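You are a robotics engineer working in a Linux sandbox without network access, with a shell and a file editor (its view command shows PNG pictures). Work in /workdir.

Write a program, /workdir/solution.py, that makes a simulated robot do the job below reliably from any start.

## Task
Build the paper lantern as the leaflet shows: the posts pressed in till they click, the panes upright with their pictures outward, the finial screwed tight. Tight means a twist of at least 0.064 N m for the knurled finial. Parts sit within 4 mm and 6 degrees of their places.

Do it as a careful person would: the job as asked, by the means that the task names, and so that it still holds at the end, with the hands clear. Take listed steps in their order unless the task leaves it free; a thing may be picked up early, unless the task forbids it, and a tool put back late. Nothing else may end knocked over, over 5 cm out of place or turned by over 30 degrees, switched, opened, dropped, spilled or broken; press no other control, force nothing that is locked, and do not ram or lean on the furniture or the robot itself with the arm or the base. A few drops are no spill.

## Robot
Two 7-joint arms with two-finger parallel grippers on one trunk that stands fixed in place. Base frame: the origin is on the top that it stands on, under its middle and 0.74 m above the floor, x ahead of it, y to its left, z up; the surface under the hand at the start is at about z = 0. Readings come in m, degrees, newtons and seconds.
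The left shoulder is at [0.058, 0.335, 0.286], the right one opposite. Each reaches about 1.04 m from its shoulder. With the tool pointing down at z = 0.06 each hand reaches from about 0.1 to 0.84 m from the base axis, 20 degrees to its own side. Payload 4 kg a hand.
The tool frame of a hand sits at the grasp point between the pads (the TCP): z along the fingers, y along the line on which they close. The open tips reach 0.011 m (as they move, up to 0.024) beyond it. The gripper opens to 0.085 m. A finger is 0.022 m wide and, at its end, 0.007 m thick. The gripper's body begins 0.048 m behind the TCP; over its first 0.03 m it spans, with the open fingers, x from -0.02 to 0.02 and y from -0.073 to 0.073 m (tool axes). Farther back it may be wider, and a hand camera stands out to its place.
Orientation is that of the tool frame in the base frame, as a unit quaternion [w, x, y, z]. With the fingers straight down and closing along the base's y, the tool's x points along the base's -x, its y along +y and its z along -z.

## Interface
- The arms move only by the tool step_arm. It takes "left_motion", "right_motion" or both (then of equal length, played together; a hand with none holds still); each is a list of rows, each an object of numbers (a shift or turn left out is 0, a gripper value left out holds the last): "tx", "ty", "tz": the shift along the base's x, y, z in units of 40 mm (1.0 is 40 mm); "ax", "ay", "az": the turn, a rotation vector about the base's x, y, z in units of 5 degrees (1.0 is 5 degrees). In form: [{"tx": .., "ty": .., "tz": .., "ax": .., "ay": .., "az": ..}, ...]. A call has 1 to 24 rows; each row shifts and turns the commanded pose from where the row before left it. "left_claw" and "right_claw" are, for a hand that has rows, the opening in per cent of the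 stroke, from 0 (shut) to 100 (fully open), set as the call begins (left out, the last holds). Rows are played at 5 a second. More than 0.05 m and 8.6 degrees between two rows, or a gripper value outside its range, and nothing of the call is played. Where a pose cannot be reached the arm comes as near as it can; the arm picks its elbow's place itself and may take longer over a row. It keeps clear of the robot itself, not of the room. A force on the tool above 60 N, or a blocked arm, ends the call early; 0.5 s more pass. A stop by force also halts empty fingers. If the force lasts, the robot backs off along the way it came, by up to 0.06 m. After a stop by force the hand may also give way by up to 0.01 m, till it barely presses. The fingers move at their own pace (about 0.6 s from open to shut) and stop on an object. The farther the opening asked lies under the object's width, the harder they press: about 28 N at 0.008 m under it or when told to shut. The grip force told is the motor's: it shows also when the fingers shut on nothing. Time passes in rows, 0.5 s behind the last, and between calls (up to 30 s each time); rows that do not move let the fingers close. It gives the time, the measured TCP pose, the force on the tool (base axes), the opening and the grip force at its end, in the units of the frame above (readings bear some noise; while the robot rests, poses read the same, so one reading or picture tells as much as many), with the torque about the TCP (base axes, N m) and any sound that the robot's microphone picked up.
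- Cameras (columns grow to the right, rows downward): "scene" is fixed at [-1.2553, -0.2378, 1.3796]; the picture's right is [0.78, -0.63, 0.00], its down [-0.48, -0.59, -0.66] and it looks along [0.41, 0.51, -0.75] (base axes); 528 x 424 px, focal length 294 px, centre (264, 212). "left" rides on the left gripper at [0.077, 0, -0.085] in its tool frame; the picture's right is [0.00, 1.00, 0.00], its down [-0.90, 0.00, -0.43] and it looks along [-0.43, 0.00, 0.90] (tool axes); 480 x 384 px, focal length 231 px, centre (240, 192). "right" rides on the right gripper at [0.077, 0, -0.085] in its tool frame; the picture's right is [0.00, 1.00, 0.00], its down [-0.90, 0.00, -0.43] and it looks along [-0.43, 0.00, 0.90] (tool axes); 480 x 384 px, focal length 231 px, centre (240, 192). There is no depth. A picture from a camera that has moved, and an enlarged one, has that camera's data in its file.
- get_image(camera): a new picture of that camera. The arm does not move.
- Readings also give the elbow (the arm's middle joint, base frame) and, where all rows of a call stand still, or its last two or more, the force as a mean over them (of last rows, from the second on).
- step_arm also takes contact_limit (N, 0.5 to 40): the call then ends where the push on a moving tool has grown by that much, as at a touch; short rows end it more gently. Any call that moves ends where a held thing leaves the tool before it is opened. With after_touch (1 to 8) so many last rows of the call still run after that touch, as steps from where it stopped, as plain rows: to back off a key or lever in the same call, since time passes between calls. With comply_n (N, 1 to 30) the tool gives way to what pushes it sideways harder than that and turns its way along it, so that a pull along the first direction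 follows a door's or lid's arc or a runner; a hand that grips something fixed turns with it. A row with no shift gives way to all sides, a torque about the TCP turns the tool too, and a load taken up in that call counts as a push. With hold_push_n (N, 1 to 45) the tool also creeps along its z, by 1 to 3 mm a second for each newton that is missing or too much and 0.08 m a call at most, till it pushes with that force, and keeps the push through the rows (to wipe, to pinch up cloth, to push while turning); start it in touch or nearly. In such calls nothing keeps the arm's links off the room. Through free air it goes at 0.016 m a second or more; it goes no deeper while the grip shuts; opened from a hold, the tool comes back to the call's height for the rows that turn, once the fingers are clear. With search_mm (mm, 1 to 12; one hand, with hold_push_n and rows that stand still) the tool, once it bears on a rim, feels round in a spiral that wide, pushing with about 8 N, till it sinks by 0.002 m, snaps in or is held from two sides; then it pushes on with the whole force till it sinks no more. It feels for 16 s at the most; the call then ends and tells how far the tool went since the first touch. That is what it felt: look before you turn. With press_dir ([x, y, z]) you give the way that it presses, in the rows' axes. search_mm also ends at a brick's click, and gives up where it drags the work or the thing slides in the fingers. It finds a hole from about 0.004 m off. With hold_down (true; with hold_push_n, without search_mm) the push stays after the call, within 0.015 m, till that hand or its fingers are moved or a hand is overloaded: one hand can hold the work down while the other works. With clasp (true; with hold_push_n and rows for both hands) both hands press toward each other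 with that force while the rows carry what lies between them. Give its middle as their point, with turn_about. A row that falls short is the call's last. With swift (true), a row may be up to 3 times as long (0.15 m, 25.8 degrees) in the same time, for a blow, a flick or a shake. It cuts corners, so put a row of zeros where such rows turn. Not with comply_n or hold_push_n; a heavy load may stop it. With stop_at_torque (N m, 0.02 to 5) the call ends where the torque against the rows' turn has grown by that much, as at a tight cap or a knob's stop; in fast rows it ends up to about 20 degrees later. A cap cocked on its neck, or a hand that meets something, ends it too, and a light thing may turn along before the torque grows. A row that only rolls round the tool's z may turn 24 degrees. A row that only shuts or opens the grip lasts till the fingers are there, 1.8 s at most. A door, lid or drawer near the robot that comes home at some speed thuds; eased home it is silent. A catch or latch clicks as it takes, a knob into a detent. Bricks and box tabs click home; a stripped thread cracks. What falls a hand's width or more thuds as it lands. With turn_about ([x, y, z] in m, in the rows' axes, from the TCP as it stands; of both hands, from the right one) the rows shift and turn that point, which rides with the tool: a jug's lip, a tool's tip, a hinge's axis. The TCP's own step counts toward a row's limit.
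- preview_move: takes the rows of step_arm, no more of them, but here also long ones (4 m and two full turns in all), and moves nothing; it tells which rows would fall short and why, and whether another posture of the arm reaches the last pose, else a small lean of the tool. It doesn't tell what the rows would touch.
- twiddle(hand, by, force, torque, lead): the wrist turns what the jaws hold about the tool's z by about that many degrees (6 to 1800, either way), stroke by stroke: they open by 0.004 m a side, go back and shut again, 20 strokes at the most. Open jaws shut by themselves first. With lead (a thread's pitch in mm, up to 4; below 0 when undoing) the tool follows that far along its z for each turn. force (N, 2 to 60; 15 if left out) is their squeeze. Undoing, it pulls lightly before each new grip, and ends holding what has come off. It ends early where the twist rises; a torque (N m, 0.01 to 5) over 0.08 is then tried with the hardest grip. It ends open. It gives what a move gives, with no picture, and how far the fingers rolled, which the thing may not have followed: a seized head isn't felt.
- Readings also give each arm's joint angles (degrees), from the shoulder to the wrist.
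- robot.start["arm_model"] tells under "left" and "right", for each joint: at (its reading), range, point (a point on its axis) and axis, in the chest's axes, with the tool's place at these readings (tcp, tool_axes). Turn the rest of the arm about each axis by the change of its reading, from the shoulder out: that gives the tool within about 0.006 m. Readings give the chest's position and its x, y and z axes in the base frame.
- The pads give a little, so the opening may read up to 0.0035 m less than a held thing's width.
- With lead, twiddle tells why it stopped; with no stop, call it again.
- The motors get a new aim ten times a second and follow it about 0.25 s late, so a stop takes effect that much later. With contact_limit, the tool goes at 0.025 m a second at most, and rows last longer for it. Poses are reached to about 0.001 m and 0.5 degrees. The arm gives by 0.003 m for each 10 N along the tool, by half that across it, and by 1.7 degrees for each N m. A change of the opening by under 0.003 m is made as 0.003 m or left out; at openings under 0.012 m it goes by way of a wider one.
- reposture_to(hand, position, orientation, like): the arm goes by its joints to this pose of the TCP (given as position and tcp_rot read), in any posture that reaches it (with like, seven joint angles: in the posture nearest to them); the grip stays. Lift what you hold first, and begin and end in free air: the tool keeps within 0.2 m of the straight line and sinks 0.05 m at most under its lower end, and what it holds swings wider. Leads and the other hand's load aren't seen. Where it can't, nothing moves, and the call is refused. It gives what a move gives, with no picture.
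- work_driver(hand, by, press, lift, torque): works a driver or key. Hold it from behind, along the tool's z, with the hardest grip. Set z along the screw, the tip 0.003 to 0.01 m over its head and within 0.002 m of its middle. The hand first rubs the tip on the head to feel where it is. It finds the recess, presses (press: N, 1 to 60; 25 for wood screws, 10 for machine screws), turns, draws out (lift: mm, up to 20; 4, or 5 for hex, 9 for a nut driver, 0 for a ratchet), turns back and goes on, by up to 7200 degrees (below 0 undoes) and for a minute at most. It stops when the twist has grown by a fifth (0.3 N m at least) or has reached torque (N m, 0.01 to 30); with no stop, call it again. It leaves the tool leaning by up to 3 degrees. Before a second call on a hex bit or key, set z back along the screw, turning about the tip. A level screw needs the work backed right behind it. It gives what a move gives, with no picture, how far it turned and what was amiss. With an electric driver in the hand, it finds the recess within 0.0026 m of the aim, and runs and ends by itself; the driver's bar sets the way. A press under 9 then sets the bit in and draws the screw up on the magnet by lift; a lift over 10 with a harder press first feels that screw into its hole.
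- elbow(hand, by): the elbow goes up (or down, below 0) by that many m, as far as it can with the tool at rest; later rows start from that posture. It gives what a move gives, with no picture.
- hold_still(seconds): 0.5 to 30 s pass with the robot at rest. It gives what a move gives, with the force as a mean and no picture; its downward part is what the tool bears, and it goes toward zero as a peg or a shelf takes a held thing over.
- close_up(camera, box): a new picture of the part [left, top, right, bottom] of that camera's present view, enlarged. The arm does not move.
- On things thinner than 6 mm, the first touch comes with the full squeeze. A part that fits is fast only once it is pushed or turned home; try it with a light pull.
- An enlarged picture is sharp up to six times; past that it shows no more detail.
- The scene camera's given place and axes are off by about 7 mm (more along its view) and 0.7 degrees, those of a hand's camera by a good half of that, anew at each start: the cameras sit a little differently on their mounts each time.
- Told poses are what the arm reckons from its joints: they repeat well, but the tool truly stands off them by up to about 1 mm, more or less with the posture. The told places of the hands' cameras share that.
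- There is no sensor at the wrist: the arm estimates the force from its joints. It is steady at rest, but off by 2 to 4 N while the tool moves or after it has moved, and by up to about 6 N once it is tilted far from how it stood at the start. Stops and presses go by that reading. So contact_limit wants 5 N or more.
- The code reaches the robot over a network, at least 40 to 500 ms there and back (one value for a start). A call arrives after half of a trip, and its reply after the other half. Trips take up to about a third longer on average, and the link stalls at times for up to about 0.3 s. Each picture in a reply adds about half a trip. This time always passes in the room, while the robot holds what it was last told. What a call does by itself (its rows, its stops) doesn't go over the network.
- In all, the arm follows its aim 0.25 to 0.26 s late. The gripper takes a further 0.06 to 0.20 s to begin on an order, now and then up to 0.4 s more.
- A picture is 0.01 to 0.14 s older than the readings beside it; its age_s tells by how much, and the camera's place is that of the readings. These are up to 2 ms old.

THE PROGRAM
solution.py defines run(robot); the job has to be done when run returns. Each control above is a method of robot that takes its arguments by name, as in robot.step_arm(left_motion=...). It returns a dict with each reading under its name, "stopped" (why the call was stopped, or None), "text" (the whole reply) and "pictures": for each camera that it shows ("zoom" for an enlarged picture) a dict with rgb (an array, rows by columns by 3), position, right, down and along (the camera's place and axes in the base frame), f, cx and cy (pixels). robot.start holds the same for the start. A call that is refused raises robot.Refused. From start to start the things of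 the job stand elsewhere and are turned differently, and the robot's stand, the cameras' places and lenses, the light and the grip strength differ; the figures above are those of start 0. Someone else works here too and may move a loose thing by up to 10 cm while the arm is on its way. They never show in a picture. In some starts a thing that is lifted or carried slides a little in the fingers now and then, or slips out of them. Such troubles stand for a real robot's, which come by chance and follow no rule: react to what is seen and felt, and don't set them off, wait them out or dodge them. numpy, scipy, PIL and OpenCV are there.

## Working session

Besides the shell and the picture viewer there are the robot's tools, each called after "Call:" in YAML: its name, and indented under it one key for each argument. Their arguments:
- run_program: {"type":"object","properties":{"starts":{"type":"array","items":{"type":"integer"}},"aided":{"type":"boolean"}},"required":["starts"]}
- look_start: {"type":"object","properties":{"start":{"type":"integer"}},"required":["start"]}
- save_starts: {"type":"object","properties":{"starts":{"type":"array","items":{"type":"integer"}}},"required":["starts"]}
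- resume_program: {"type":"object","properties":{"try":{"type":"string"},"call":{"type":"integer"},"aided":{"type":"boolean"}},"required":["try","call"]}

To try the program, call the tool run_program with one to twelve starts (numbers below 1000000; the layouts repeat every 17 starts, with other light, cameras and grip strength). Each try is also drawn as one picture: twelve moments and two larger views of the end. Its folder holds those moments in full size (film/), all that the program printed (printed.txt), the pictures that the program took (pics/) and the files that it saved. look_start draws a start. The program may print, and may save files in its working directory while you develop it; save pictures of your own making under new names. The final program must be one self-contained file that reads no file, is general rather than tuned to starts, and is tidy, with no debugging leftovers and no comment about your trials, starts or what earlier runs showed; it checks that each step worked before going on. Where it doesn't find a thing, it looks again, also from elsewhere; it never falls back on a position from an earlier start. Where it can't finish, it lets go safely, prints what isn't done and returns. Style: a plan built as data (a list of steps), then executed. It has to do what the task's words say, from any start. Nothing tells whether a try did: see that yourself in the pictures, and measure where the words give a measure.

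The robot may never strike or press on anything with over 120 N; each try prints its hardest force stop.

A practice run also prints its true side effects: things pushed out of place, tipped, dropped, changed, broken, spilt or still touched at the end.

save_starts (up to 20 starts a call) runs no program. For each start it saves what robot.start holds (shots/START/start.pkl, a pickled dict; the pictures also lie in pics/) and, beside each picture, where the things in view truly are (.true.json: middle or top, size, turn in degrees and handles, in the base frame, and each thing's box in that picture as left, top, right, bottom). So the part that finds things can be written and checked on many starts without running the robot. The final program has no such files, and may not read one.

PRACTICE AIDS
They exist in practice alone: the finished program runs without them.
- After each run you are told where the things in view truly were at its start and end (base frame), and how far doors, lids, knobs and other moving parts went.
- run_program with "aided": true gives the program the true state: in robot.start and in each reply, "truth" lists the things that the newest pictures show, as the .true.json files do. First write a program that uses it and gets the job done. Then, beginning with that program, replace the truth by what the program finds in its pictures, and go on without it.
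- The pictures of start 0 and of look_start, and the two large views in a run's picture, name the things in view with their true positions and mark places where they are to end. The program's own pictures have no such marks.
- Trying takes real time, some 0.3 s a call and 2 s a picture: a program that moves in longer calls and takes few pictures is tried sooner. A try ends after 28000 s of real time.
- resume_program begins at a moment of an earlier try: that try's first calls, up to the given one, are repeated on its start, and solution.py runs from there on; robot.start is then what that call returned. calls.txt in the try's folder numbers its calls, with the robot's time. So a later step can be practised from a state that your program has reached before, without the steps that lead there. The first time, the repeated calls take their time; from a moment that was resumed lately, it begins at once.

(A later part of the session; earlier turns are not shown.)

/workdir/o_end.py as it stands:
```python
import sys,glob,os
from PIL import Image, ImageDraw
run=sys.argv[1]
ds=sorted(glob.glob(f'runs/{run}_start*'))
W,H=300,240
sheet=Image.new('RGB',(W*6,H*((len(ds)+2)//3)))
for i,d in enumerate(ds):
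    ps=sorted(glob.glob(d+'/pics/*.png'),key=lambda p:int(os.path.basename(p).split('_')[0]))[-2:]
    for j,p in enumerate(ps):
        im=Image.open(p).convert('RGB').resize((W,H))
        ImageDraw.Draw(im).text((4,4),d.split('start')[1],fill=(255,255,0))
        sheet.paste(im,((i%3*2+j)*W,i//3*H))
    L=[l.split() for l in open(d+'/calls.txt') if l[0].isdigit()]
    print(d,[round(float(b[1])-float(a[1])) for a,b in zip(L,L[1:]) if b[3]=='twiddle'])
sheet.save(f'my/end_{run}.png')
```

```bash
cd /workdir && cat src/50_job.py | sed -n 430,831p
```

```text
        The part may have slid up or down in the fingers, so the fit starts from several heights.
        That one counts which explains most edges with the least slide and shift of the cameras.
        """
        part, (anchor, marks) = hand.held, self.anchor()
        taken, pivot = inverse(part.grasp.pose), shift(*anchor.middle)
        rough = Unknown(self.base, (2, 2, 0, 0, 0, 0.7), pivot)
        fit(views[:1], marks, [rough], self.known(), 8 * MM)

        def trial():
            slide = gap(part.pose, taken)[0]
            cameras = [Unknown(view, (1, 1, 1, 0.1, 0.1, 0.1), roam=2) for view in views[1:]]
            unknowns = [Unknown(self.base, (2, 2, 0.5, 0.1, 0.1, 0.7), pivot, roam=0), *cameras,
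                        Unknown(part, (3, 0.5, 3, 0.4, 3, 0.5), np.eye(4), roam=1.3)]
            support = fit(views, [part, *marks], unknowns, self.known(), 12 * MM)
            lantern = [support[mark] for mark in marks]
            cost = 2 * slide + 0.007 * sum(camera.value @ camera.value for camera in cameras)
            return support[part] + 1.5 * np.mean(lantern) - cost, min(support[part], max(lantern))

        starts = [inverse(hand.pose) @ raised(hand.pose @ taken, slide * MM)
                  for slide in (0, -8, 8, -16, -24)]
        return best_outcome([part, self.base, *views], starts, trial)[1]

    def line_up(self, hand, place, entry):
        """Brings the held part over its place, which it enters at a height, and measures both."""
        part = hand.held

        def above(height):
            return raised(self.base.world @ place, height) @ inverse(part.pose)

        top = max(thing.extent[:, 2].max() for thing in [self.base, *self.load(self.base)])
        high = max(top - place[2, 3], entry) + 0.035
        for _ in range(4):
            self.must_travel(hand, above(high))
            anchor, marks = self.anchor()
            view = hand.look(np.vstack([anchor.extent, part.extent]))
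            unknown = Unknown(self.base, (3, 3, 0, 0, 0, 1.5))
            if max(fit([view], marks, [unknown], self.known(), 10 * MM).values()) > GOOD_FIT:
                break
            unknown.set(np.zeros(6))
            self.find_lantern()
        for _ in range(3):
            if hand.feel(above(entry + 0.015), step=5 * MM, force=8.0):
                hand.move(raised(hand.aim, 0.012), step=5 * MM)
            hand.play([STILL])
            points, across = self.surroundings(part, place), hand.pose[:3, 1]
            views = [hand.look(points)] + self.watch(hand, points, [across, -across])
            if self.measure(hand, views) < GOOD_FIT:
                raise Trouble(f"the {part.name} and its place are not seen clearly")
            distance, angle = gap(hand.pose, above(entry + 0.015))
            if distance < 5 * MM and angle < 3:
                return

    def steer(self, hand, goal, tolerance):
        """Moves the held part's foot exactly to a pose."""
        hand.resync()
        tool = goal @ inverse(hand.held.pose)
        hand.move(tool, step=5 * MM)
        hand.home_in(tool, hand.held.pose[:3, 3], tolerance)

    def lower(self, hand, *goals, step=3 * MM, force=6.0):
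        """Leads the held part through poses until it touches something."""
        tools = [goal @ inverse(hand.held.pose) for goal in goals]
        return hand.feel(*tools, step=step, force=force)

    def height_over(self, part, seat):
        return part.world[2, 3] - seat[2, 3]

    # ------------------------------------------------------------ seating it

    def seat_post(self, hand, seat):
        part, self.rig.clicked = hand.held, False
        self.steer(hand, raised(seat, 14.5 * MM), 0.5 * MM)
        self.lower(hand, raised(seat, -1 * MM))
        for force, options in ((8, {}), (12, {"search_mm": 3})):
            if not self.rig.clicked and self.height_over(part, seat) > 8 * MM:
                hand.press(force, **options)
        if not self.rig.clicked:
            if self.height_over(part, seat) > 7 * MM:
                raise Trouble("the post does not find its socket")
            hand.press(20, [STILL] * 8)

    def push_home(self, post):
        """Presses on a post's top with the shut fingers, for more force than a grip can pass on."""
        top = apply(post.world, [0, 0, post.corners[:, 2].max()])
        hand = self.hands_by_distance(top)[0]
        goal = moved(plumb(hand.pose), top + tip_reach(0.0) * UP - hand.pose[:3, 3])
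        self.must_travel(hand, raised(goal, 0.04))
        hand.move(raised(goal, 0.015), step=0.02, opening=0.0)
        hand.feel(raised(goal, -2 * MM))
        for force in (30, 38, 45):
            if not self.rig.clicked:
                hand.press(force, [STILL] * 8)
        hand.move(raised(goal, 0.05), step=0.02)

    def seat_plainly(self, hand, seat, entry):
        """Sets a part down into or onto its seat."""
        part = hand.held
        self.steer(hand, raised(seat, entry + 3 * MM), 0.6 * MM)
        self.lower(hand, raised(seat, -2 * MM), step=2 * MM, force=5.0)
        if self.height_over(part, seat) > 0.5 * entry:
            hand.press(6)
        if self.height_over(part, seat) > 0.6 * entry:
            raise Trouble(f"the {part.name} rests on the rim of its seat")

    def seat_pane(self, hand, seat):
        """Dips one corner of the pane into its groove, leans it in there, and lowers the rest.

        Where a corner lands on a post, it begins again a little to either side.
        """
        part = hand.held
        corner = shift(y=part.corners[:, 1].max())
        slant = corner @ turn(x=-4) @ inverse(corner)
        for aside in (0.0, -1.5, 1.5):
            aim = seat @ shift(y=aside * MM)
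            start, *way = [aim @ shift(y=y * MM, z=z * MM) @ slant
                           for y, z in ((-2.2, 110), (-2.2, 101.5), (0.8, 101.5), (0.6, 95))]
            self.steer(hand, start, 0.5 * MM)
            if not self.lower(hand, *way, raised(aim, 85 * MM), step=2 * MM, force=7.0):
                self.lower(hand, raised(aim, -2 * MM), step=5 * MM, force=8.0)
            if self.height_over(part, seat) < 90 * MM:
                break
        if 2 * MM < self.height_over(part, seat) < 90 * MM:
            hand.press(8, [STILL] * 10)
        if self.height_over(part, seat) > 0.025:
            raise Trouble(f"the {part.name} sticks in the grooves")

    def seat_finial(self, hand, seat):
        """Feels the top of the stud with the finial's rim, then finds where it sinks below that."""
        def height(x, y):
            goal = moved(seat, (turn(z=azimuth(hand.pose[:3, 1])) @ [y, x, 0, 0])[:3] * MM)
            if self.height_over(hand.held, goal) < 5 * MM:
                hand.move(raised(hand.aim, 4 * MM), step=2 * MM)
            self.steer(hand, raised(goal, 7 * MM), 0.4 * MM)
            self.lower(hand, raised(goal, -4 * MM), step=2 * MM, force=5.0)
            hand.press(6, [STILL] * 6)
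            return hand.pose[2, 3]

        stud, spots = height(0, 7), ((0, 0), (2, 0), (-2, 0), (0, 2), (0, -2))
        if not any(height(*spot) < stud - 1.5 * MM for spot in spots):
            raise Trouble("the finial does not go onto its stud")

    def let_go(self, hand, seat, carrier):
        """Leaves the held part on the lantern or the table and draws the fingers clear of it."""
        part, hand.held = hand.held, None
        part.pose, part.carrier = seat, None
        part.attach(carrier)
        hand.set_opening(part.grasp.width + RELEASE)
        hand.resync()
        lowest = apply(hand.pose, gripper_dots(round(hand.opening / MM))[0])[:, 2].min()
        hand.move(raised(hand.aim, max(part.extent[:, 2].max() + 0.03 - lowest, 0.05)), step=0.015)

    def close_views(self, part):
        hand, along = self.nearest_hand(part.middle), part.world[:3, 0] * isinstance(part, Pane)
        return self.tour(hand, [part], (0.3, 0.3), (-25, -10), along=along)

    def seen_in_place(self, part, views):
        """Fits a part on the lantern to the views; tells whether they show it."""
        marks = [mark for mark in self.framework() if mark is not part]
        unknowns = [Unknown(self.base, (1.5, 1.5, 0.5, 0.1, 0.1, 0.7))]
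        unknowns += [Unknown(view, (1, 1, 1, 0.1, 0.1, 0.1)) for view in views[1:]]
        unknowns += [Unknown(part, (1.5, 1.5, 2, 1.5, 1.5, 0 if part.round else 2))]
        if views and fit(views, [part, *marks], unknowns, self.known(), 8 * MM)[part] > GOOD_FIT:
            if not isinstance(part, Pane):
                return True
            if self.shows_top(part, views):
                self.read_picture(part, views)
                return True
        for unknown in unknowns:
            unknown.set(np.zeros(6))
        return False

    def confirm(self, part, place):
        """Checks by eye that a part sits in its place; in doubt from two more sides."""
        def sits(views):
            part.pose = place
            if not self.seen_in_place(part, views):
                return None
            distance, angle = gap(part.pose, place)
            return distance < SEAT_TOLERANCE[0] and angle < SEAT_TOLERANCE[1]

        points = np.vstack([part.extent, self.surroundings(part, place)])
        hands = self.hands_by_distance(part.middle)
        if not part.presumed and sits([hand.look(points, 1.25) for hand in hands]):
            return
        verdict = sits(self.close_views(part))
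        if verdict is None:
            self.find_lantern()
            verdict = sits(self.close_views(part))
        if verdict is None:
            part.forget()
            raise Trouble(f"the {part.name} is not seen in its place")
        if not verdict:
            part.attach(None)
            raise Trouble(f"the {part.name} does not sit right")

    def transfer(self, part, places, entry, seat):
        """Takes a part to one of some places on the lantern, seats it there and lets go of it."""
        def targets():
            return [] if part.doubtful else [self.base.world @ place for place in places]

        def price(target):
            return (self.unease(part.holder, target @ inverse(part.pose))
                    + self.putting_price(part.holder, part, part.grasp, target)
                    + gap(target, part.world)[1] / 200)

        target = min(targets(), key=price) if part.ready else None
        if target is None or price(target) == math.inf:
            target = self.take(part, part.grasps, targets)
        hand, place = part.holder, inverse(self.base.world) @ target
        self.line_up(hand, place, entry)
        seat(hand, self.base.world @ place)
        self.let_go(hand, self.base.world @ place, self.base)

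    def regroove(self, pane):
        """Stands a pane in any free grooves, either way round, to take it anew from there."""
        free = [place for place in PANE_PLACES.values()
                if all(gap(place, part.pose)[0] > 0.02 for part in self.load(self.base))]
        free += [place @ turn(z=180) for place in free]
        self.transfer(pane, free, PANE_ENTRY, self.seat_pane)
        pane.attach(None)

    def improve(self, part):
        """Brings a part into a better position to be taken, by the simplest means that serves."""
        if part.round:
            last_resorts = sorted([self.fish_out, self.drag_clear], key=self.used.__getitem__)
            means = [self.stand_aside, self.lay_aside, *last_resorts]
        else:
            means = [self.regroove] if isinstance(part, Pane) else []
            means += [self.hand_round if part.passing else self.stand_aside]
            means += [self.drag_clear] if part.carrier is None else []
        for action in means:
            with contextlib.suppress(NoGrasp):
                self.used[action] += 1
                action(part)
                return
        if part.holder:
            self.put_away(part.holder)
        else:
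            part.forget()
        raise Trouble(f"no hand gets at the {part.name}")

    def install(self, part, place, entry, seat):
        """Brings a part to its place; by way of another one if no grasp suits both ends."""
        if part.lost_near(self.base.world @ place):
            # It is looked for by turns right in its place and all around.
            part.presumed = not part.presumed
            if part.presumed:
                part.pose, part.carrier = place, self.base
                return
        angles = [0] if isinstance(part, Pane) else range(0, 360, max(part.period, 30))
        places = [place @ turn(z=angle) for angle in angles]
        if part.holder and not part.ready:
            self.hold_out(part)
        for _ in range(5):
            with contextlib.suppress(NoGrasp):
                self.transfer(part, places, entry, seat)
                return
            self.improve(part)
        raise Trouble(f"no hand can bring the {part.name} to its place")

    def put_in_place(self, part, place, entry, seat=None):
        if part.carrier is not self.base:
            seat = seat or functools.partial(self.seat_plainly, entry=entry)
            self.install(part, place, entry, seat)
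        self.confirm(part, place)

    # ------------------------------------------------------------ the steps

    def read_posts(self):
        self.read_rack(*self.racks()[0])

    def read_panes(self):
        self.read_rack(*self.racks()[1])

    def stand_finial_up(self):
        if self.finial.holder:
            self.put_away(self.finial.holder)
        if self.finial.pose is None or not self.inspect(self.finial):
            self.locate(self.finial)
        for _ in range(5):
            if not self.finial.upright:
                self.improve(self.finial)
        if not self.finial.upright:
            raise Trouble("the finial does not stay standing")

    def fit_post(self, index):
        """Seats a post and presses it till it clicks; the click may come as the fingers let go."""
        post = self.posts[index]
        if post.carrier is not self.base:
            self.install(post, SOCKETS[index], 12 * MM, self.seat_post)
        if not self.rig.clicked:
            self.confirm(post, SOCKETS[index] @ shift(z=1 * MM))
            self.push_home(post)
        if not self.rig.clicked:
            raise Trouble("the post has not clicked")
        post.pose, self.rig.clicked = SOCKETS[index], False

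    def fit_tea_light(self):
        self.put_in_place(self.tea_light, TEA_LIGHT_PLACE, 6 * MM)

    def fit_pane(self, picture, side):
        self.put_in_place(self.panes[picture], PANE_PLACES[side], PANE_ENTRY, self.seat_pane)

    def fit_roof(self):
        self.put_in_place(self.roof, ROOF_PLACE, 8 * MM)
        # From above, the lantern is now to be told by its roof.
        self.base.solids.append(placed(self.roof.solids[0], self.roof.pose))
        self.base.paint = self.roof.paint

    def fit_finial(self):
        self.put_in_place(self.finial, self.roof.pose @ FINIAL_LOOSE, 3 * MM, self.seat_finial)

    def tighten_finial(self):
        finial = self.finial
        if finial.carrier is not self.base:
            self.fit_finial()
        hand, _, _ = self.approach(finial, finial.steep_grasps, lambda: [finial.world])
        stops = []
        while len(stops) < 12 and stops[-2:] != [True, True]:
            reply = self.rig.call("twiddle", hand=hand.name, by=60 if any(stops[-1:]) else 360,
                                  lead=1.0, force=15, torque=TIGHT)
            stops.append("torque asked" in str(reply["stopped"]))
        hand.resync()
        hand.move(raised(hand.aim, 0.06), step=0.015)
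        self.confirm(finial, self.roof.pose @ FINIAL_HOME)
        if stops[-2:] != [True, True]:
            raise Trouble("the finial does not get tight")

    def stand_clear(self):
        for hand in self.rig.hands:
            self.park(hand)

    def recover(self):
        """After trouble: forgets a part that has slipped out, and lifts the hands into free air."""
        for hand in self.rig.hands:
            hand.resync()
            if hand.held and not hand.holds(hand.held.grasp):
                hand.held.forget()
                hand.held = None
            other = self.rig.other(hand)
            if other.held and gap(hand.pose, other.pose)[0] < 0.2:
                hand.move(hand.aim @ shift(z=-HOVER), step=0.015)
            lowest = hand.held.extent[:, 2].min() if hand.held else hand.pose[2, 3] - 0.025
            if lowest < 0.16:
                self.rise(hand, 0.16 - lowest)

    def give_up(self):
        """Sets down what the hands hold and takes them away."""
        with contextlib.suppress(Trouble):
            self.recover()
        means = self.put_away, self.put_straight_down
        for hand, action in itertools.product(self.rig.hands, means):
            with contextlib.suppress(Trouble):
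                if hand.held:
                    action(hand)
        self.stand_clear()


PLAN = [
    ("finding the parts", Job.take_stock),
    ("calibrating the left camera", Job.calibrate, "left"),
    ("calibrating the right camera", Job.calibrate, "right"),
    ("finding the posts", Job.read_posts),
    ("standing the finial up", Job.stand_finial_up),
    *((f"pressing in post {index + 1}", Job.fit_post, index) for index in range(4)),
    ("setting in the tea light", Job.fit_tea_light),
    ("finding the panes", Job.read_panes),
    ("sliding in the house pane", Job.fit_pane, "house", "back"),
    ("sliding in the moon pane", Job.fit_pane, "moon", "left"),
    ("sliding in the tree pane", Job.fit_pane, "tree", "right"),
    ("sliding in the star pane", Job.fit_pane, "star", "front"),
    ("putting on the roof", Job.fit_roof),
    ("putting on the finial", Job.fit_finial),
    ("screwing the finial tight", Job.tighten_finial),
    ("standing clear", Job.stand_clear),
]
ATTEMPTS, BUMPS = 10, 3


def carry_out(job, name, action, *arguments):
    """Tries a step until it works; tells whether it did."""
    for attempt in range(ATTEMPTS):
        try:
            if attempt:
                job.recover()
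            action(job, *arguments)
            return True
        except Trouble as trouble:
            print(f"{name}: {trouble}")
            if job.rig.bumps >= BUMPS:
                break
    return False


def run(robot):
    job = Job(robot)
    for index, step in enumerate(PLAN):
        if not carry_out(job, *step):
            carry_out(job, "letting go", Job.give_up)
            print("Not done:", "; ".join(name for name, *_ in PLAN[index:]))
            return
    print("The lantern is built.")
```

```bash
cd /workdir && cat my/x_drop.py; cat devtail.py | head -120; python3 o_end.py 059
```

```text
# ---- practice harness: opens the claw in mid carry, to exercise the recovery code
_rng=[None]; _todo=[None]
_lu=Job.line_up
def _line_up(self,hand,place,entry):
    if _rng[0] is None:
        _rng[0]=np.random.default_rng(int(self.rig.robot.start['pictures']['scene']['rgb'].sum())+_SEED)
        r=_rng[0]; panes=list(self.panes.values())
        _todo[0]=[self.posts[i] for i in r.permutation(4)[:_DROPS.get('post',0)]]+[panes[i] for i in r.permutation(4)[:_DROPS.get('pane',0)]]
        _todo[0]+=[p for p in(self.tea_light,self.roof,self.finial) if r.random()<_DROPS.get(p.name,0)]
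    if hand.held in _todo[0]:
        _todo[0].remove(hand.held); hand.drop_at=_rng[0].random()
    return _lu(self,hand,place,entry)
Job.line_up=_line_up
_pl=Hand.play
def _play(self,rows,opening=None,**o):
    share=getattr(self,'drop_at',None)
    if share is None or not self.held: return _pl(self,rows,opening,**o)
    self.drop_at=None; n=int(share*len(rows))
    if n: _pl(self,rows[:n])
    _p('   DROP',self.held.name,_ps(self.held.world),'share %.2f'%share)
    self.rig.call('step_arm',**{self.name+'_motion':(rows[n:n+1]+[STILL]*2),self.name+'_claw':min(100,100*(self.held.grasp.width+.014)/STROKE)})
    return _pl(self,[STILL]*4,0.0)
Hand.play=_play


# ================= development logging (not part of the final program)
import pickle as _pk, os as _os, time as _time, traceback as _tb
_LOG=open('log.txt','w'); _J=[None]; _N=[0]; _TR={}
def _p(*a): print(*a,file=_LOG,flush=True)
def _ps(T): return '(%.1f %.1f %.1f|y%.1f t%.1f)'%(*(T[:3,3]*1000),azimuth(T[:3,0]),angle_between(T[:3,2],UP))
def _t(): return 't%.0f'%_J[0].rig.reply['time'] if _J[0] else ''
class _Proxy:
    def __init__(s,r): s._r=r; s.start=r.start; s.Refused=r.Refused; s.n=0
    def __getattr__(s,k):
        f=getattr(s._r,k)
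        def g(**a):
            s.n+=1
            r=f(**a)
            for t in r.get('truth') or []: _TR.setdefault(t['name'],{})[s.n]=_TR.get(t['name'],{}).get(s.n,[])+[t]
            if k=='preview_move':
                if 'fall short' in r['text']: _p('      #%d preview:'%s.n,r['text'].replace('\n',' ').replace(' (1 is at the shoulder)','').replace('hand would fall short','')[:110])
            elif k not in('get_image','close_up'):
                h='left' if 'left_motion' in a or a.get('hand')=='left' else 'right'
                extra=' | '.join(l for l in r['text'].split('\n') if not l.startswith(('left','right','chest','truth','time')))
                opt={k_:(round(v,1) if isinstance(v,float) else v) for k_,v in a.items() if 'motion' not in k_ and k_!='press_dir'}
                _p('      #%d t%.1f %s %s n%d %s P%s F%s w%.1f/%.0f J%s %s'%(s.n,r['time'],k[:4],h[0],len(a.get(h+'_motion',[])),opt or '',np.round(np.array(r[h+'_position'])*1000,1).tolist(),r[h+'_wrist_force'],r[h+'_grip_width']*1000,r[h+'_grasp_force'],','.join('%.0f'%v for v in r[h+'_joint angles']),extra[:420]))
            return r
        return g
def _draw(view,things,others):
    im=view.rgb[...,::-1].astype(np.uint8).copy()
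    for t in things:
        o=Outline(view,t,[u for u in dict.fromkeys([*things,*others]) if u is not t],3*MM)
        if o.count:
            for p,w in zip(o.pixels,o.match(.4*MM)[1]):
                x,y=np.rint(p).astype(int); im[y:y+2,x:x+2]=(0,255,0) if w>.2 else (255,0,255)
    return cv2.rotate(im,cv2.ROTATE_180)
def _plain(f): return None if f is None else f.world
_fit=fit
def fit(views,things,unknowns,others=(),reach=6*MM,slack=.8*MM):
    _N[0]+=1; t0=_time.process_time()
    _os.makedirs('fits',exist_ok=True)
    sup=_fit(views,things,unknowns,others,reach,slack)
    _p('   fit%03d %s'%(_N[0],_t()),' '.join('%s %.2f %s'%(t.name,sup[t],_ps(t.world) if i==0 else '') for i,t in enumerate(things)),'|',' '.join('%s%s'%(getattr(u.frame,'name',type(u.frame).__name__)[:5],(u.value*u.spread).round(1).tolist()) for u in unknowns if u.spread.max()>.45).replace(', ',',').replace('-0.0','0').replace('0.0','0'),'cpu%.1f'%(_time.process_time()-t0))
    try: cv2.imwrite('fits/%03d.jpg'%_N[0],np.hstack([_draw(v,things,others) for v in views[:4]]),[1,92])
    except Exception as e: _p('draw failed',e)
    return sup
_ms=Job.measure
def _measure(self,hand,views):
    global fit
    keep=fit; rec=[]
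    def quiet(*a,**k):
        r=_fit(*a,**k); rec.append('%.2f'%r.get(hand.held,0)); return r
    fit=quiet
    try: r=_ms(self,hand,views)
    finally: fit=keep
    _N[0]+=1; part=hand.held; marks=self.anchor()[1]; o,sp=difference(inverse(part.grasp.pose),part.pose)
    _p('   meas%03d %s'%(_N[0],_t()),part.name,'%.2f'%r,_ps(part.world),'/'.join(rec),'inhand',(o*1000).round(1).tolist(),sp.round(1).tolist(),'base',_ps(self.base.pose),'views',len(views))
    cv2.imwrite('fits/%03d.jpg'%_N[0],np.hstack([_draw(v,[part,*marks],self.known()) for v in views[:4]]),[1,92])
    return r
Job.measure=_measure
_td=Workplace.track_down
def _track(self,part,views,centre,radius,*a):
    global fit
    keep=fit; fit=_fit; t0=_time.process_time()
    try: r=_td(self,part,views,centre,radius,*a)
    finally: fit=keep
    _N[0]+=1; ok=part.pose is not None
    _p('   track%03d %s'%(_N[0],_t()),part.name,'%.2f'%r,ok and _ps(part.world),ok and (part.middle*1000).round(),'r%.2f views %d call %d cpu%.1f'%(radius,len(views),self.rig.robot.n,_time.process_time()-t0),'true',[(t['centre'],t.get('tilt')) for k,h in _TR.items() if part.name.split()[-1] in k and part.name.split()[0] in k and 'rack' not in k and h for t in h[max(h)] if t.get('tilt',0)>5])
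    cv2.imwrite('fits/%03d.jpg'%_N[0],np.hstack([_draw(v,[part]*ok,self.known()) for v in views[:4]]),[1,92])
    return r
Workplace.track_down=_track
def _noted(name):
    f=getattr(Job,name)
    def g(self,x,*a):
        _p('  >',name,getattr(x,'name',''),_t()); r=f(self,x,*a)
        if name=='read_picture': _p('   snow doubtful',x.doubtful,_ps(x.world))
        return r
    setattr(Job,name,g)
for _n in('drag_clear','hand_round','present','regroove','stand_aside','lay_aside','fish_out','put_away','read_picture'): _noted(_n)
_search=search
def search(views,thing,rest,centre,radius,others):
    r=_search(views,thing,rest,centre,radius,others); _p('   search',thing.name,_ps(r[0]),'%.2f'%r[1]); return r
_carry=carry_out
def carry_out(job,name,action,*a):
    _J[0]=job; _p('STEP',name,_t(),'call',job.rig.robot.n)
    st={}
    for i,t in enumerate([job.base,job.leaflet,job.post_rack,job.pane_rack,*job.parts]):
        st[i]=(t.pose,None if t.carrier is None else t.carrier.name)
    _pk.dump(dict(things=st,hands=[(h.lens.pose,h.table_tint,h.mount) for h in job.rig.hands],start={k:v for k,v in job.rig.robot.start.items() if k=='arm_model'},call=job.rig.robot.n),open('state_%02d.pkl'%([s[0] for s in _PLAN]+['letting go']).index(name),'wb'))
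    return _carry(job,name,action,*a)
_PLAN=list(PLAN)
_cg=Job.grasp_plans
def _choose(self,part,grasps,places):
    t0=_time.process_time()
    for r in _cg(self,part,grasps,places):
        g=r[1].pose
        _p('   grasp',part.name,r[0].name,'pick',_ps(part.world@g),'strain %.2f'%r[0].strain(part.world@g),'place',_ps(r[2]@g),'strain %.2f'%r[0].strain(r[2]@g),'cpu%.1f'%(_time.process_time()-t0)); yield r
Job.grasp_plans=_choose
_hi=Hand.home_in
def _home(self,goal,point,tol):
    m0=apply(goal,point)-apply(self.pose,point); _hi(self,goal,point,tol)
    _p('   home_in',(m0*1000).round(1),'->',((apply(goal,point)-apply(self.pose,point))*1000).round(1),'ang %.2f'%gap(goal,self.pose)[1])
Hand.home_in=_home
_ch=Terrain.chart
def _chart(self,views,things):
    _ch(self,views,things)
    im=np.dstack([self.bare*160,self.clutter*200+self.bare*90,np.minimum(self.height*800,255)]).astype(np.uint8)
    for t in things+_J[0].rig.stand: im[t.distance(self.grid+.012*UP)<0]=255
    cv2.imwrite('terrain.png',cv2.resize(im.transpose(1,0,2)[::-1,::-1],None,fx=2,fy=2,interpolation=0))
Terrain.chart=_chart
_ti=Trouble.__init__
def _tinit(self,*a): Exception.__init__(self,*a); _p('   TROUBLE',_t(),*a)
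Trouble.__init__=_tinit
_run=run
def run(robot):
    try: _run(_Proxy(robot))
    finally:
        _p('END',_t()); _pk.dump(_TR,open('truth.pkl','wb'))
runs/059_start1036 [32, 32, 32, 32, 32, 22, 16, 11]
runs/059_start1037 [32, 32, 32, 32, 32, 34, 13, 12]
runs/059_start1038 [23, 31, 32, 31, 31, 39, 12]
runs/059_start1039 [23, 31, 31, 31, 31, 22, 25, 12]
runs/059_start1040 [32, 32, 32, 24, 32, 40, 11]
runs/059_start1041 [24, 32, 32, 32, 32, 40, 11]
runs/059_start1042 []
runs/059_start1043 [23, 31, 31, 31, 31, 38, 11]
runs/059_start1044 [24, 32, 32, 32, 32, 40, 11]
runs/059_start1045 [23, 31, 31, 31, 31, 39, 11]
runs/059_start1046 [23, 32, 40, 31, 23, 39, 12]
runs/059_start1047 [25, 32, 33, 32, 32, 24, 25, 12]
```

View /workdir/my/end_059.png

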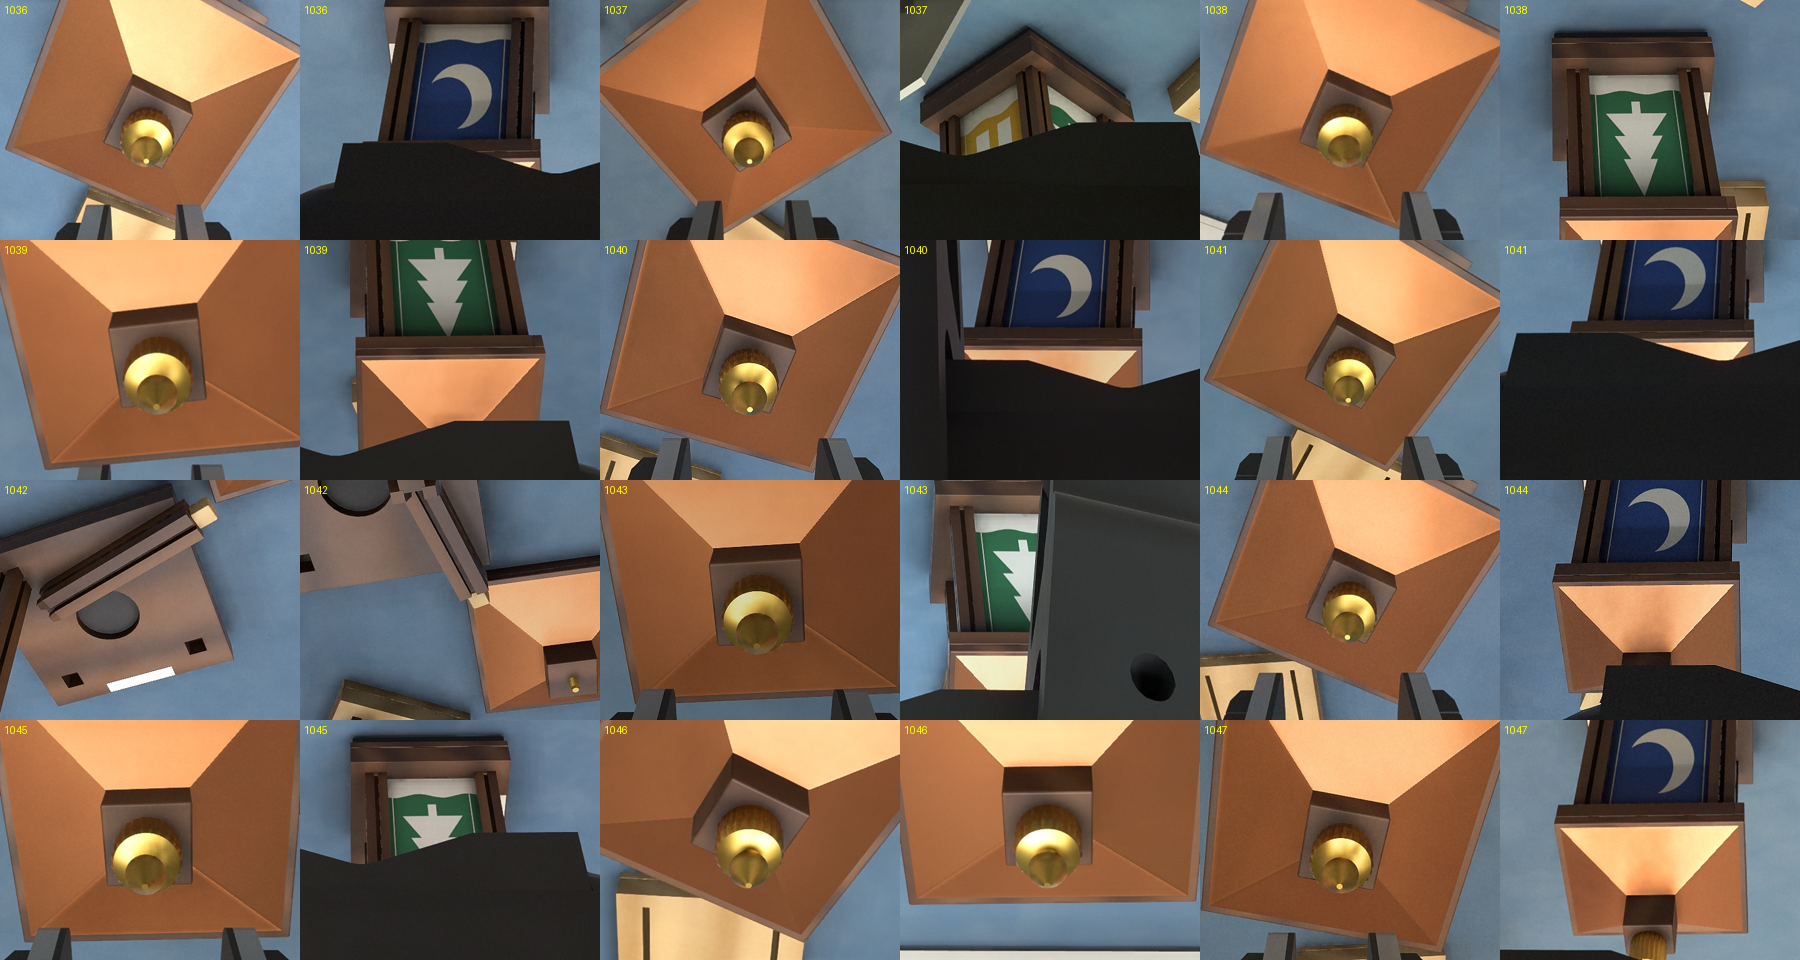

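```bash
cd /workdir && cat o_end.py; cat chk.py; cat chain.sh; sed -n 150,420p src/20_sight.py
```

```text
import sys,glob,os
from PIL import Image, ImageDraw
run=sys.argv[1]
ds=sorted(glob.glob(f'runs/{run}_start*'))
W,H=300,240
sheet=Image.new('RGB',(W*6,H*((len(ds)+2)//3)))
for i,d in enumerate(ds):
    ps=sorted(glob.glob(d+'/pics/*.png'),key=lambda p:int(os.path.basename(p).split('_')[0]))[-2:]
    for j,p in enumerate(ps):
        im=Image.open(p).convert('RGB').resize((W,H))
        ImageDraw.Draw(im).text((4,4),d.split('start')[1],fill=(255,255,0))
        sheet.paste(im,((i%3*2+j)*W,i//3*H))
    L=[l.split() for l in open(d+'/calls.txt') if l[0].isdigit()]
    print(d,[round(float(b[1])-float(a[1])) for a,b in zip(L,L[1:]) if b[3]=='twiddle'])
sheet.save(f'my/end_{run}.png')
# chk.py RUN : judge the tries of a run from their logged truth
import sys,glob,pickle,numpy as np,re,os
def wrap(a,p=360): return (a+p/2)%p-p/2
for d in sorted(glob.glob('runs/%s_start*'%sys.argv[1])):
    L=open(d+'/log.txt').read(); T=pickle.load(open(d+'/truth.pkl','rb'))
    last=lambda n:T[n][max(T[n])] if n in T else None
    b=last('lantern base'); out=[]
    if b:
        b=b[0]; c=np.array(b['centre']); yaw=b['yaw']
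        R=np.array([[np.cos(np.radians(yaw+90)),-np.sin(np.radians(yaw+90)),0],[np.sin(np.radians(yaw+90)),np.cos(np.radians(yaw+90)),0],[0,0,1]])
        for n,p,y in(('star pane',(-.045,0,.078),0),('tree pane',(0,-.045,.078),90),('house pane',(.045,0,.078),180),('moon pane',(0,.045,.078),-90),('battery tea light',(0,0,.039),None),('lantern roof',(0,0,.153),None),('knurled finial',(0,0,.188),None)):
            t=last(n)[0]; e=np.linalg.norm(np.array(t['centre'])-c*[1,1,0]-R@p)
            if e>.003 or t.get('tilt',0)>4 or (y is not None and abs(wrap(t['yaw']-yaw-y))>4): out.append('%s e%.0f y%s t%s'%(n,e*1000,t['yaw'],t.get('tilt')))
    tr=[l.split(None,2)[2][:60] for l in L.split('\n') if 'TROUBLE' in l and 'no hand can take' not in l]
    print(os.path.basename(d),'L%d'%(int(d.split('start')[1])%17),re.findall(r'END (\S+)',L),'OK' if not out else out,tr[:6])
#!/bin/bash
# chain.sh RUN : compact history of each start after the first drop
for d in runs/$1_start*; do echo "== $d"; grep "DROP\|  > \|TROUBLE\|  grasp\|END" $d/log.txt | grep -v "no hand can take\|cannot be slid" | awk '/  > /{if(a=="drag_clear")printf "d "; a=$2; next} /  grasp/{printf "%s ", substr(a,1,1) (a==""?"t":""); a=""; next} /DROP/{printf "\n%s | ", $0; a=""; next} {printf "[%s] ", $0}' | sed 's/  */ /g; s/TROUBLE //g' | cut -c1-${W:-230}; echo; done

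def coverage(view, points, paint, others):
    """The share of the visible points that show a paint, and the share that is visible.

    Without a paint, those points count that stand out as much paler than the rest.
    """
    pixels, depth = view.project(points)
    visible = view.shows(pixels)
    for thing in view.robot_parts + list(others):
        visible &= thing.entry(view.eye, view.rays(pixels)) > depth - 1 * MM
    if not visible.any():
        return 0.0, 0.0
    if paint:
        return sample(view.map(paint), pixels[None, visible]).mean(), visible.mean()
    paleness = sample(view.rgb, pixels[None, visible]).min(axis=-1)
    return np.mean(paleness > 1.6 * np.percentile(paleness, 20) + 15), visible.mean()


def face_shares(thing, paint, views, others):
    """For each view the coverage of a thing's upper middle, and a weight signed by the side."""
    grid = itertools.product([0], np.linspace(-0.7, 0.7, 9), np.linspace(0.35, 0.9, 9))
    points = apply(thing.world, np.array(list(grid)) * thing.corners.max(0))
    others = [other for other in others if other is not thing]
    shares, visible = np.transpose([coverage(view, points, paint, others) for view in views])
    frontal = np.array([unit(view.eye - thing.middle) @ thing.world[:3, 0] for view in views])
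    return shares, visible * (frontal ** 3 if thing.paint in PANE_PAINTS.values() else 1.0)


def search(views, thing, rest, centre, radius, others):
    """The best place, by colour, for a thing that rests in a given way; and its score up to 1.

    The thing is cut into a few level slices. Within a slice the views should agree on its
    paint, and around it on another one, best on the table's.
    """
    body = [solid for solid in thing.solids if solid.paint == thing.paint]
    corners = apply(rest, np.vstack([solid.corners for solid in body]))
    span = np.linalg.norm(corners[:, :2], axis=1).max()
    step = float(np.clip(span / 22, 2 * MM, 8 * MM))

    def plane(half):
        count = math.ceil(half / step)
        return np.dstack(np.meshgrid(*[np.arange(-count, count + 1) * step] * 2, [0.0]))

    grid, patch = plane(radius + span) + centre * [1, 1, 0], plane(span + 5 * step)

    def cut(z, yaw):
        local = apply(inverse(turn(z=yaw) @ rest), patch + z * UP)
        return np.float32(np.min([solid.distance(local) for solid in body], axis=0) < 0.3 * step)

    low, high = corners[:, 2].min(), corners[:, 2].max()
    areas = {z: cut(z, 10).sum() for z in low + (high - low) * np.array([0.1, 0.5, 0.9])}
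    depths = [view.depth_map(others) for view in views]
    bare = 0.6 if apply(rest, thing.corners)[:, 2].min() < 3 * MM else 0.0
    slices = {}
    for z in (z for z in areas if areas[z] > 0.8 * max(areas.values())):
        paint, seen = evidence(views, depths, thing.paint, grid + z * UP)
        table, _ = evidence(views, depths, "table", grid + z * UP)
        not_table = bare * (0.7 + 0.3 * seen - table) ** 2
        slices[z] = np.float32(paint ** 2), np.float32(np.maximum(paint ** 2, not_table))
    near = np.linalg.norm(grid[..., :2] - centre[:2], axis=-1) <= radius
    period = thing.period if rest[2, 2] > 0.9 else 360.0
    best = (None, -1.0)
    for yaw in np.arange(0, period, np.clip(math.degrees(1.5 * step / span), 3, 15)):
        score = 0.0
        for z, (inner, outer) in slices.items():
            inside = cut(z, yaw)
            away = cv2.distanceTransform(np.uint8(1 - inside), cv2.DIST_L2, 3)
            around = np.float32((away > 1.5) & (away < 4.5))
            score = (score + cv2.filter2D(inner, -1, inside / inside.sum())
                     - cv2.filter2D(outer, -1, around / around.sum()))
        score = np.where(near, score / len(slices), -1.0)
        peak = np.unravel_index(score.argmax(), score.shape)
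        if score[peak] > best[1]:
            best = shift(*grid[peak]) @ turn(z=yaw) @ rest, float(score[peak])
    return best


def novelty(view, things):
    """From 0 to 1, how unlike each pixel is to the rest of the surface that it should show."""
    rays = view.coarse_rays(3)
    depth = view.eye[2] / np.maximum(-rays[..., 2], 1e-6)
    surfaces = np.zeros(depth.shape, np.float32)
    solids = [placed(solid, thing.world)
              for thing in things for solid in thing.solids + thing.marks]
    for index, solid in enumerate(solids, 1):
        entry = solid.entry(view.eye, rays)
        nearer = entry < depth
        depth[nearer] = entry[nearer]
        top = view.eye[2] + entry[nearer] * rays[nearer, 2] > solid.corners[:, 2].max() - 0.1 * MM
        surfaces[nearer] = 2 * index + top
    surfaces = cv2.resize(surfaces, tuple(view.size), interpolation=cv2.INTER_NEAREST)
    tints = tint(cv2.GaussianBlur(view.rgb, (0, 0), 0.6), (0.0, 0.0))
    result = 1 - view.map("table")
    for surface in np.unique(surfaces[surfaces > 0]):
        colours = tints[surfaces == surface]
        away = (colours - np.median(colours, axis=0)) / [0.2, 0.25, 0.6]
        result[surfaces == surface] = 1 - np.exp(-(away ** 2).sum(axis=1))
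    return np.maximum(result, relief(tints[..., 2], surfaces, view.focal / np.median(depth)))


def relief(lightness, surfaces, scale):
    """From 0 to 1, where a level top, which should be smooth, shows edges close together."""
    def brush(width):
        size = 2 * min(round(width * scale / 2), 20) + 1
        return cv2.getStructuringElement(cv2.MORPH_ELLIPSE, (size, size))

    slope = np.hypot(*np.gradient(cv2.GaussianBlur(lightness, (0, 0), 0.7)))
    border = cv2.morphologyEx(surfaces, cv2.MORPH_GRADIENT, brush(7 * MM)) > 0
    edges = expit(8 * (slope / (0.012 + 2 * np.median(slope)) - 1)) * (surfaces % 2) * ~border
    return cv2.morphologyEx(np.float32(edges), cv2.MORPH_CLOSE, brush(10 * MM))


class Stray:
    """The search, near a point, for a part that may lie in any attitude on any known thing."""

    def __init__(self, views, part, centre, radius, others, allowed):
        self.part, self.chance = part, np.random.default_rng(0)
        self.step = max(radius / 55, 1.5 * MM)
        ticks = np.arange(-radius, radius, self.step)
        axes = np.meshgrid(ticks + centre[0], ticks + centre[1], [0.0], indexing="ij")
        ground = np.stack(axes, axis=-1)
        self.origin, sky = ground[0, 0, 0], centre + 100 * UP
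        depths = [np.minimum(thing.entry(sky, ground[:, :, 0] - sky), 1) for thing in others]
        self.floor = cv2.erode(sky[2] * (1 - np.min(depths, axis=0)), np.ones((3, 3)))
        grid = ground + np.arange(0, 0.2, self.step)[:, None] * UP
        free = grid[..., 2] > self.floor[..., None] - 2 * self.step
        free &= allowed(ground[:, :, 0])[..., None]
        self.volumes = self.carve(views, grid, free, others)
        self.dots = np.vstack([solid.dots(8 * MM) for solid in part.solids]) - part.centre
        self.dots = self.chance.permutation(self.dots)[:160]
        self.probes = {paint: self.probe(paint) for paint in self.volumes}

    def carve(self, views, grid, free, others):
        """For each of the part's paints, where in space all views show it as something new."""
        paints = dict.fromkeys(solid.paint for solid in self.part.solids if solid.paint)
        table = grid.reshape(len(grid), -1, 3)
        logs, count = np.zeros((len(paints), *table.shape[:2])), np.zeros(table.shape[:2])
        for view in views:
            pixels, depth = view.project(table)
            seen = sample(view.depth_map(others), (pixels - 2) / 4) > depth - 8 * MM
            seen &= view.shows(pixels)
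            new, count = novelty(view, others), count + seen
            blur = max(0.6, 1.2 * MM * view.focal / np.median(depth))
            for index, paint in enumerate(paints):
                fresh = cv2.GaussianBlur(new * view.map(paint), (0, 0), blur)
                logs[index] += seen * np.log(0.02 + sample(fresh, pixels))
        volumes = np.exp((logs + np.log(0.1) * 0.3) / (count + 0.3)) * np.minimum(count / 2, 1) ** 2
        return {paint: gaussian_filter(np.float32(volume.reshape(free.shape) * free), 0.5)
                for paint, volume in zip(paints, volumes)}

    def probe(self, paint):
        """Points within the part's solid of a paint, and points around it."""
        solid = next(solid for solid in self.part.solids if solid.paint == paint)
        middle = (solid.corners.min(0) + solid.corners.max(0)) / 2
        rim = self.chance.permutation(solid.dots(4 * MM))[:40] - middle
        outward = rim / np.abs(rim).max(axis=0)
        inside = rim - np.clip(rim * self.chance.uniform(0.2, 0.7, (len(rim), 1)), -8 * MM, 8 * MM)
        return np.array([inside, rim + 4 * MM * outward]) + middle - self.part.centre

    def cells(self, places, turns, points):
        """Where points of the part lie in the grid, for many poses; axis first."""
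        turned = (turns.as_matrix() @ points.T).transpose(1, 0, 2)
        return (turned + (places - self.origin).T[..., None]) / self.step

    def floor_at(self, cells):
        x, y = np.rint(cells[:2]).astype(int).clip(0, len(self.floor) - 1)
        return self.floor[x, y]

    def landed(self, places, turns):
        """The places raised or lowered until the part touches what is under it."""
        cells = self.cells(places, turns, self.dots)
        return places + (self.floor_at(cells) - cells[2] * self.step).max(axis=1)[:, None] * UP

    def scores(self, places, turns):
        """How well the volumes show the part in many poses; lying low counts for a little."""
        heights = places[:, 2] - self.floor_at((places - self.origin).T / self.step)
        total = -2 * heights.clip(0, 0.03)
        for paint, volume in self.volumes.items():
            probes = [self.cells(places, turns, points) for points in self.probes[paint]]
            inside, around = (map_coordinates(volume, p, order=1).mean(axis=1) for p in probes)
            total += (inside - 0.5 * around) * (1.0 if paint == self.part.paint else 0.3)
        return total

    def score(self, pose):
        return self.scores(apply(pose, [self.part.centre]), Rotation.from_matrix([pose[:3, :3]]))[0]

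    def poses(self, count):
        """The best poses that differ from each other, found by a random search."""
        part, chance, tries = self.part, self.chance, 16000
        weights = np.float64(self.volumes[part.paint]) ** 2 + 1e-12
        cells = chance.choice(weights.size, tries, p=weights.ravel() / weights.sum())
        places = self.origin + self.step * np.transpose(np.unravel_index(cells, weights.shape))
        rests = np.array(part.rests)[chance.integers(len(part.rests), size=tries // 2), :3, :3]
        yaws = Rotation.from_rotvec(chance.uniform(0, 2 * np.pi, (len(rests), 1)) * UP)
        level = (yaws * Rotation.from_matrix(rests)).as_quat()
        turns = Rotation.from_quat(np.vstack([level, chance.normal(size=level.shape)]))
        places = self.landed(places, turns)
        best = np.argsort(-self.scores(places, turns))[:300]
        places, turns = places[best], turns[best]
        scores = self.scores(places, turns)
        for width in np.geomspace(0.2, 0.02, 80):
            spins = chance.normal(0, width, places.shape)
            spins[:, :2] *= chance.integers(2, size=(len(spins), 1))
            new_turns = Rotation.from_rotvec(spins) * turns
            steps = chance.normal(0, width * part.radius / 2, places.shape)
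            new_places = self.landed(places + steps, new_turns)
            new_scores = self.scores(new_places, new_turns)
            better = (new_scores > scores)[:, None]
            places, scores = np.where(better, new_places, places), np.maximum(new_scores, scores)
            turns = Rotation.from_quat(np.where(better, new_turns.as_quat(), turns.as_quat()))
        ends = self.cells(places, turns, part.radius * np.array([UP, -UP])) * self.step
        poses = []
        while len(poses) < count and scores.max() > 0.02:
            index = scores.argmax()
            spin = turns[int(index)].as_rotvec(degrees=True)
            poses.append(shift(*places[index]) @ turn(*spin) @ shift(*-part.centre))
            scores[np.linalg.norm(ends - ends[:, [index]], axis=0).max(axis=1) < 8 * MM] = 0
        return poses


class Outline:
    """Points on a thing's outline in one view, and the edges that the picture has near them."""

    def __init__(self, view, thing, others, reach):
        self.view, self.thing = view, thing
        self.points, self.normals, paints = self.trace(others)
        self.count = len(self.points)
        if not self.count:
            return
        self.pixels, depth = view.project(apply(thing.world, self.points))
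        self.scale = view.focal / np.median(depth)
        self.stride = max(1.0, reach * self.scale / 30)
        self.half = math.ceil(reach * self.scale / self.stride) + 2
        self.strength, self.offsets = self.scan(paints)

    def trace(self, others):
        """Visible points along the outline, with their outward directions in the picture."""
        view, pose = self.view, self.thing.world
        found = []
        for solid in self.thing.solids + self.thing.marks:
            ends = solid.outline(apply(inverse(pose), view.eye))
            pixels, depth = view.project(apply(pose, ends))
            run = pixels[:, 1] - pixels[:, 0]
            lengths = np.linalg.norm(run, axis=1) * (depth.min(axis=1) > 0.02)
            spacing = max(2.5, min(lengths.sum(), 1500) / 130)
            along = np.arange(spacing / 2, lengths.sum(), spacing)
            edge = np.searchsorted(np.cumsum(lengths), along)
            share = 1 - (np.cumsum(lengths)[edge] - along) / lengths[edge]
            points = ends[edge, 0] + share[:, None] * (ends[edge, 1] - ends[edge, 0])
            normals = unit(run[edge, ::-1] * [1, -1])
            inward = view.project(apply(pose, solid.corners.mean(0)))[0] - pixels[edge, 0]
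            normals *= -np.sign((normals * inward).sum(axis=1, keepdims=True))
            found.append((points, normals, np.full(len(points), solid.paint or "")))
        points, normals, paints = map(np.concatenate, zip(*found))
        pixels, depth = view.project(apply(pose, points))
        keep = view.shows(pixels, 4)
        beside = view.rays(pixels + normals * (0.4 * MM * view.focal / depth)[:, None])
        for other in view.robot_parts + others + [self.thing]:
            keep &= other.entry(view.eye, beside) > depth - 1.5 * MM
        for solid in self.thing.solids:
            behind = solid.entry(apply(inverse(pose), view.eye), beside @ pose[:3, :3]) < np.inf
            keep &= ~(behind & (paints == solid.paint))
        return points[keep], normals[keep], paints[keep]

    def scan(self, paints):
        """Strength and exact offset of the edges across each point, step by step."""
        steps = np.arange(-self.half - 4, self.half + 5) * self.stride
        line = self.pixels[:, None] + steps[:, None] * self.normals[:, None]
        aside = self.normals[:, None, ::-1] * [1, -1]
        image = cv2.GaussianBlur(self.view.rgb, (0, 0), 0.55 * self.stride)
        colours = np.mean([sample(image, line + k * aside) for k in (-1, 0, 1)], axis=0)
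```

```bash
cd /workdir && cat o_1042b.py; cat ed.py; cat off.py | head -60; grep -n "def moved" -A8 src/00_head.py; grep -n "def upright" -B1 -A5 src/10_shapes.py
```

```text
from o_1042 import *
post=job.posts[1]
def go(tag):
    for ns,c,r in(((243,247),(.345,-.045,0),.22),((243,247,272,277),(.345,-.045,0),.22),((250,254,262),(.34,-.05,0),.1),((310,316),(.3,-.15,0),.26)):
        vs=[V(n,1) for n in ns]; post.pose=None; t0=time.time()
        s=job.track_down(post,vs,np.array(c),r); print(tag,ns,round(s,2),post.pose is not None and (ps(post.pose),(post.middle*1e3).round()),'%.1fs'%(time.time()-t0))
go('stale roof')
job.roof.pose=shift(.407,-.149,0); go('true roof')
job.roof.pose=shift(.417,-.19,0); post.pose=None
ims=[]
for n in (243,247,250,254):
    v=V(n,1); N=novelty(v,job.known()); g=lambda a:np.repeat((a*255).astype(np.uint8)[...,None],3,2)
    ims.append(np.vstack([v.rgb[...,::-1].astype(np.uint8),g(N*v.map('dark wood'))]))
cv2.imwrite('my/a.png',np.hstack(ims))
def sub(f,a,b,n=1):
    s=open(f).read(); assert s.count(a)>=1,(f,a)
    if n==1: assert s.count(a)==1,(f,a,s.count(a))
    open(f,'w').write(s.replace(a,b))
H,S,V,A,W,J=['src/%s.py'%n for n in('00_head','10_shapes','20_sight','30_hand','40_scene','50_job')]
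# offline access to the pictures of runs
from dv import *
import json,os,re
def picture(f):
    d=json.load(open(f[:-4]+'.json')); d['rgb']=cv2.imread(f)[...,::-1]; return d
class Run:
    def __init__(s,name):
        s.dir='runs/'+name; s.name=name
        s.state=pickle.load(open(sorted(glob.glob(s.dir+'/state_*.pkl'))[-1],'rb'))
        s.truth=pickle.load(open(s.dir+'/truth.pkl','rb'))
        ns=[int(l.split()[0]) for l in open(s.dir+'/calls.txt') if 'get_image' in l or 'close_up' in l]
        fs=sorted((f for f in glob.glob(s.dir+'/pics/*.png') if not os.path.basename(f).startswith('000')),key=lambda f:int(os.path.basename(f).split('_')[0]))
        s.pic=dict(zip(ns,fs)); s.w={}; w={'l':(85.,None),'r':(85.,None)}
        for l in open(s.dir+'/log.txt'):
            m=re.match(r'\s+#(\d+) t\S+ \w+ (\w) .* P(\[.*?\]) .* w([-\d.]+)\S* J',l)
            if m: w=dict(w); w[m[2]]=(float(m[4]),np.array(eval(m[3]))*MM); s.w[int(m[1])]=w
    def view(s,n):
        p=picture(s.pic[n]); w=s.w[max(k for k in s.w if k<n)]
        h=int(np.argmin([9 if w[k][1] is None else abs(np.linalg.norm(w[k][1]-p['position'])-.115) for k in 'lr']))
        lens,tint_,mount=s.state['hands'][h]; opening=max(0,w['lr'[h]][0]*MM)
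        tool=told_camera(p)@inverse(mount)
        v=View(p,Frame(lens),[fixed('g',gripper(opening),tool)],tint_); v.tool=tool; v.h=h; v.n=n; v.opening=opening; return v
    def at(s,name,n):
        T=s.truth.get(name,{}); k=[k for k in T if k<=n]
        return T[max(k)] if k else []
85:def moved(pose, offset=(0, 0, 0), spin=(0, 0, 0)):
86-    """The pose shifted along, and turned in place about, the base axes."""
87-    result = turn(*spin) @ pose
88-    result[:3, 3] = pose[:3, 3] + offset
89-    return result
90-
91-
92-def raised(pose, height):
93-    return moved(pose, height * UP)
95-    @property
96:    def upright(self):
97-        return self.world[2, 2] > 0.9
98-
99-    def forget(self):
100-        """Gives up the thing's pose; where it was last stays as a hint."""
101-        if self.pose is not None:
```

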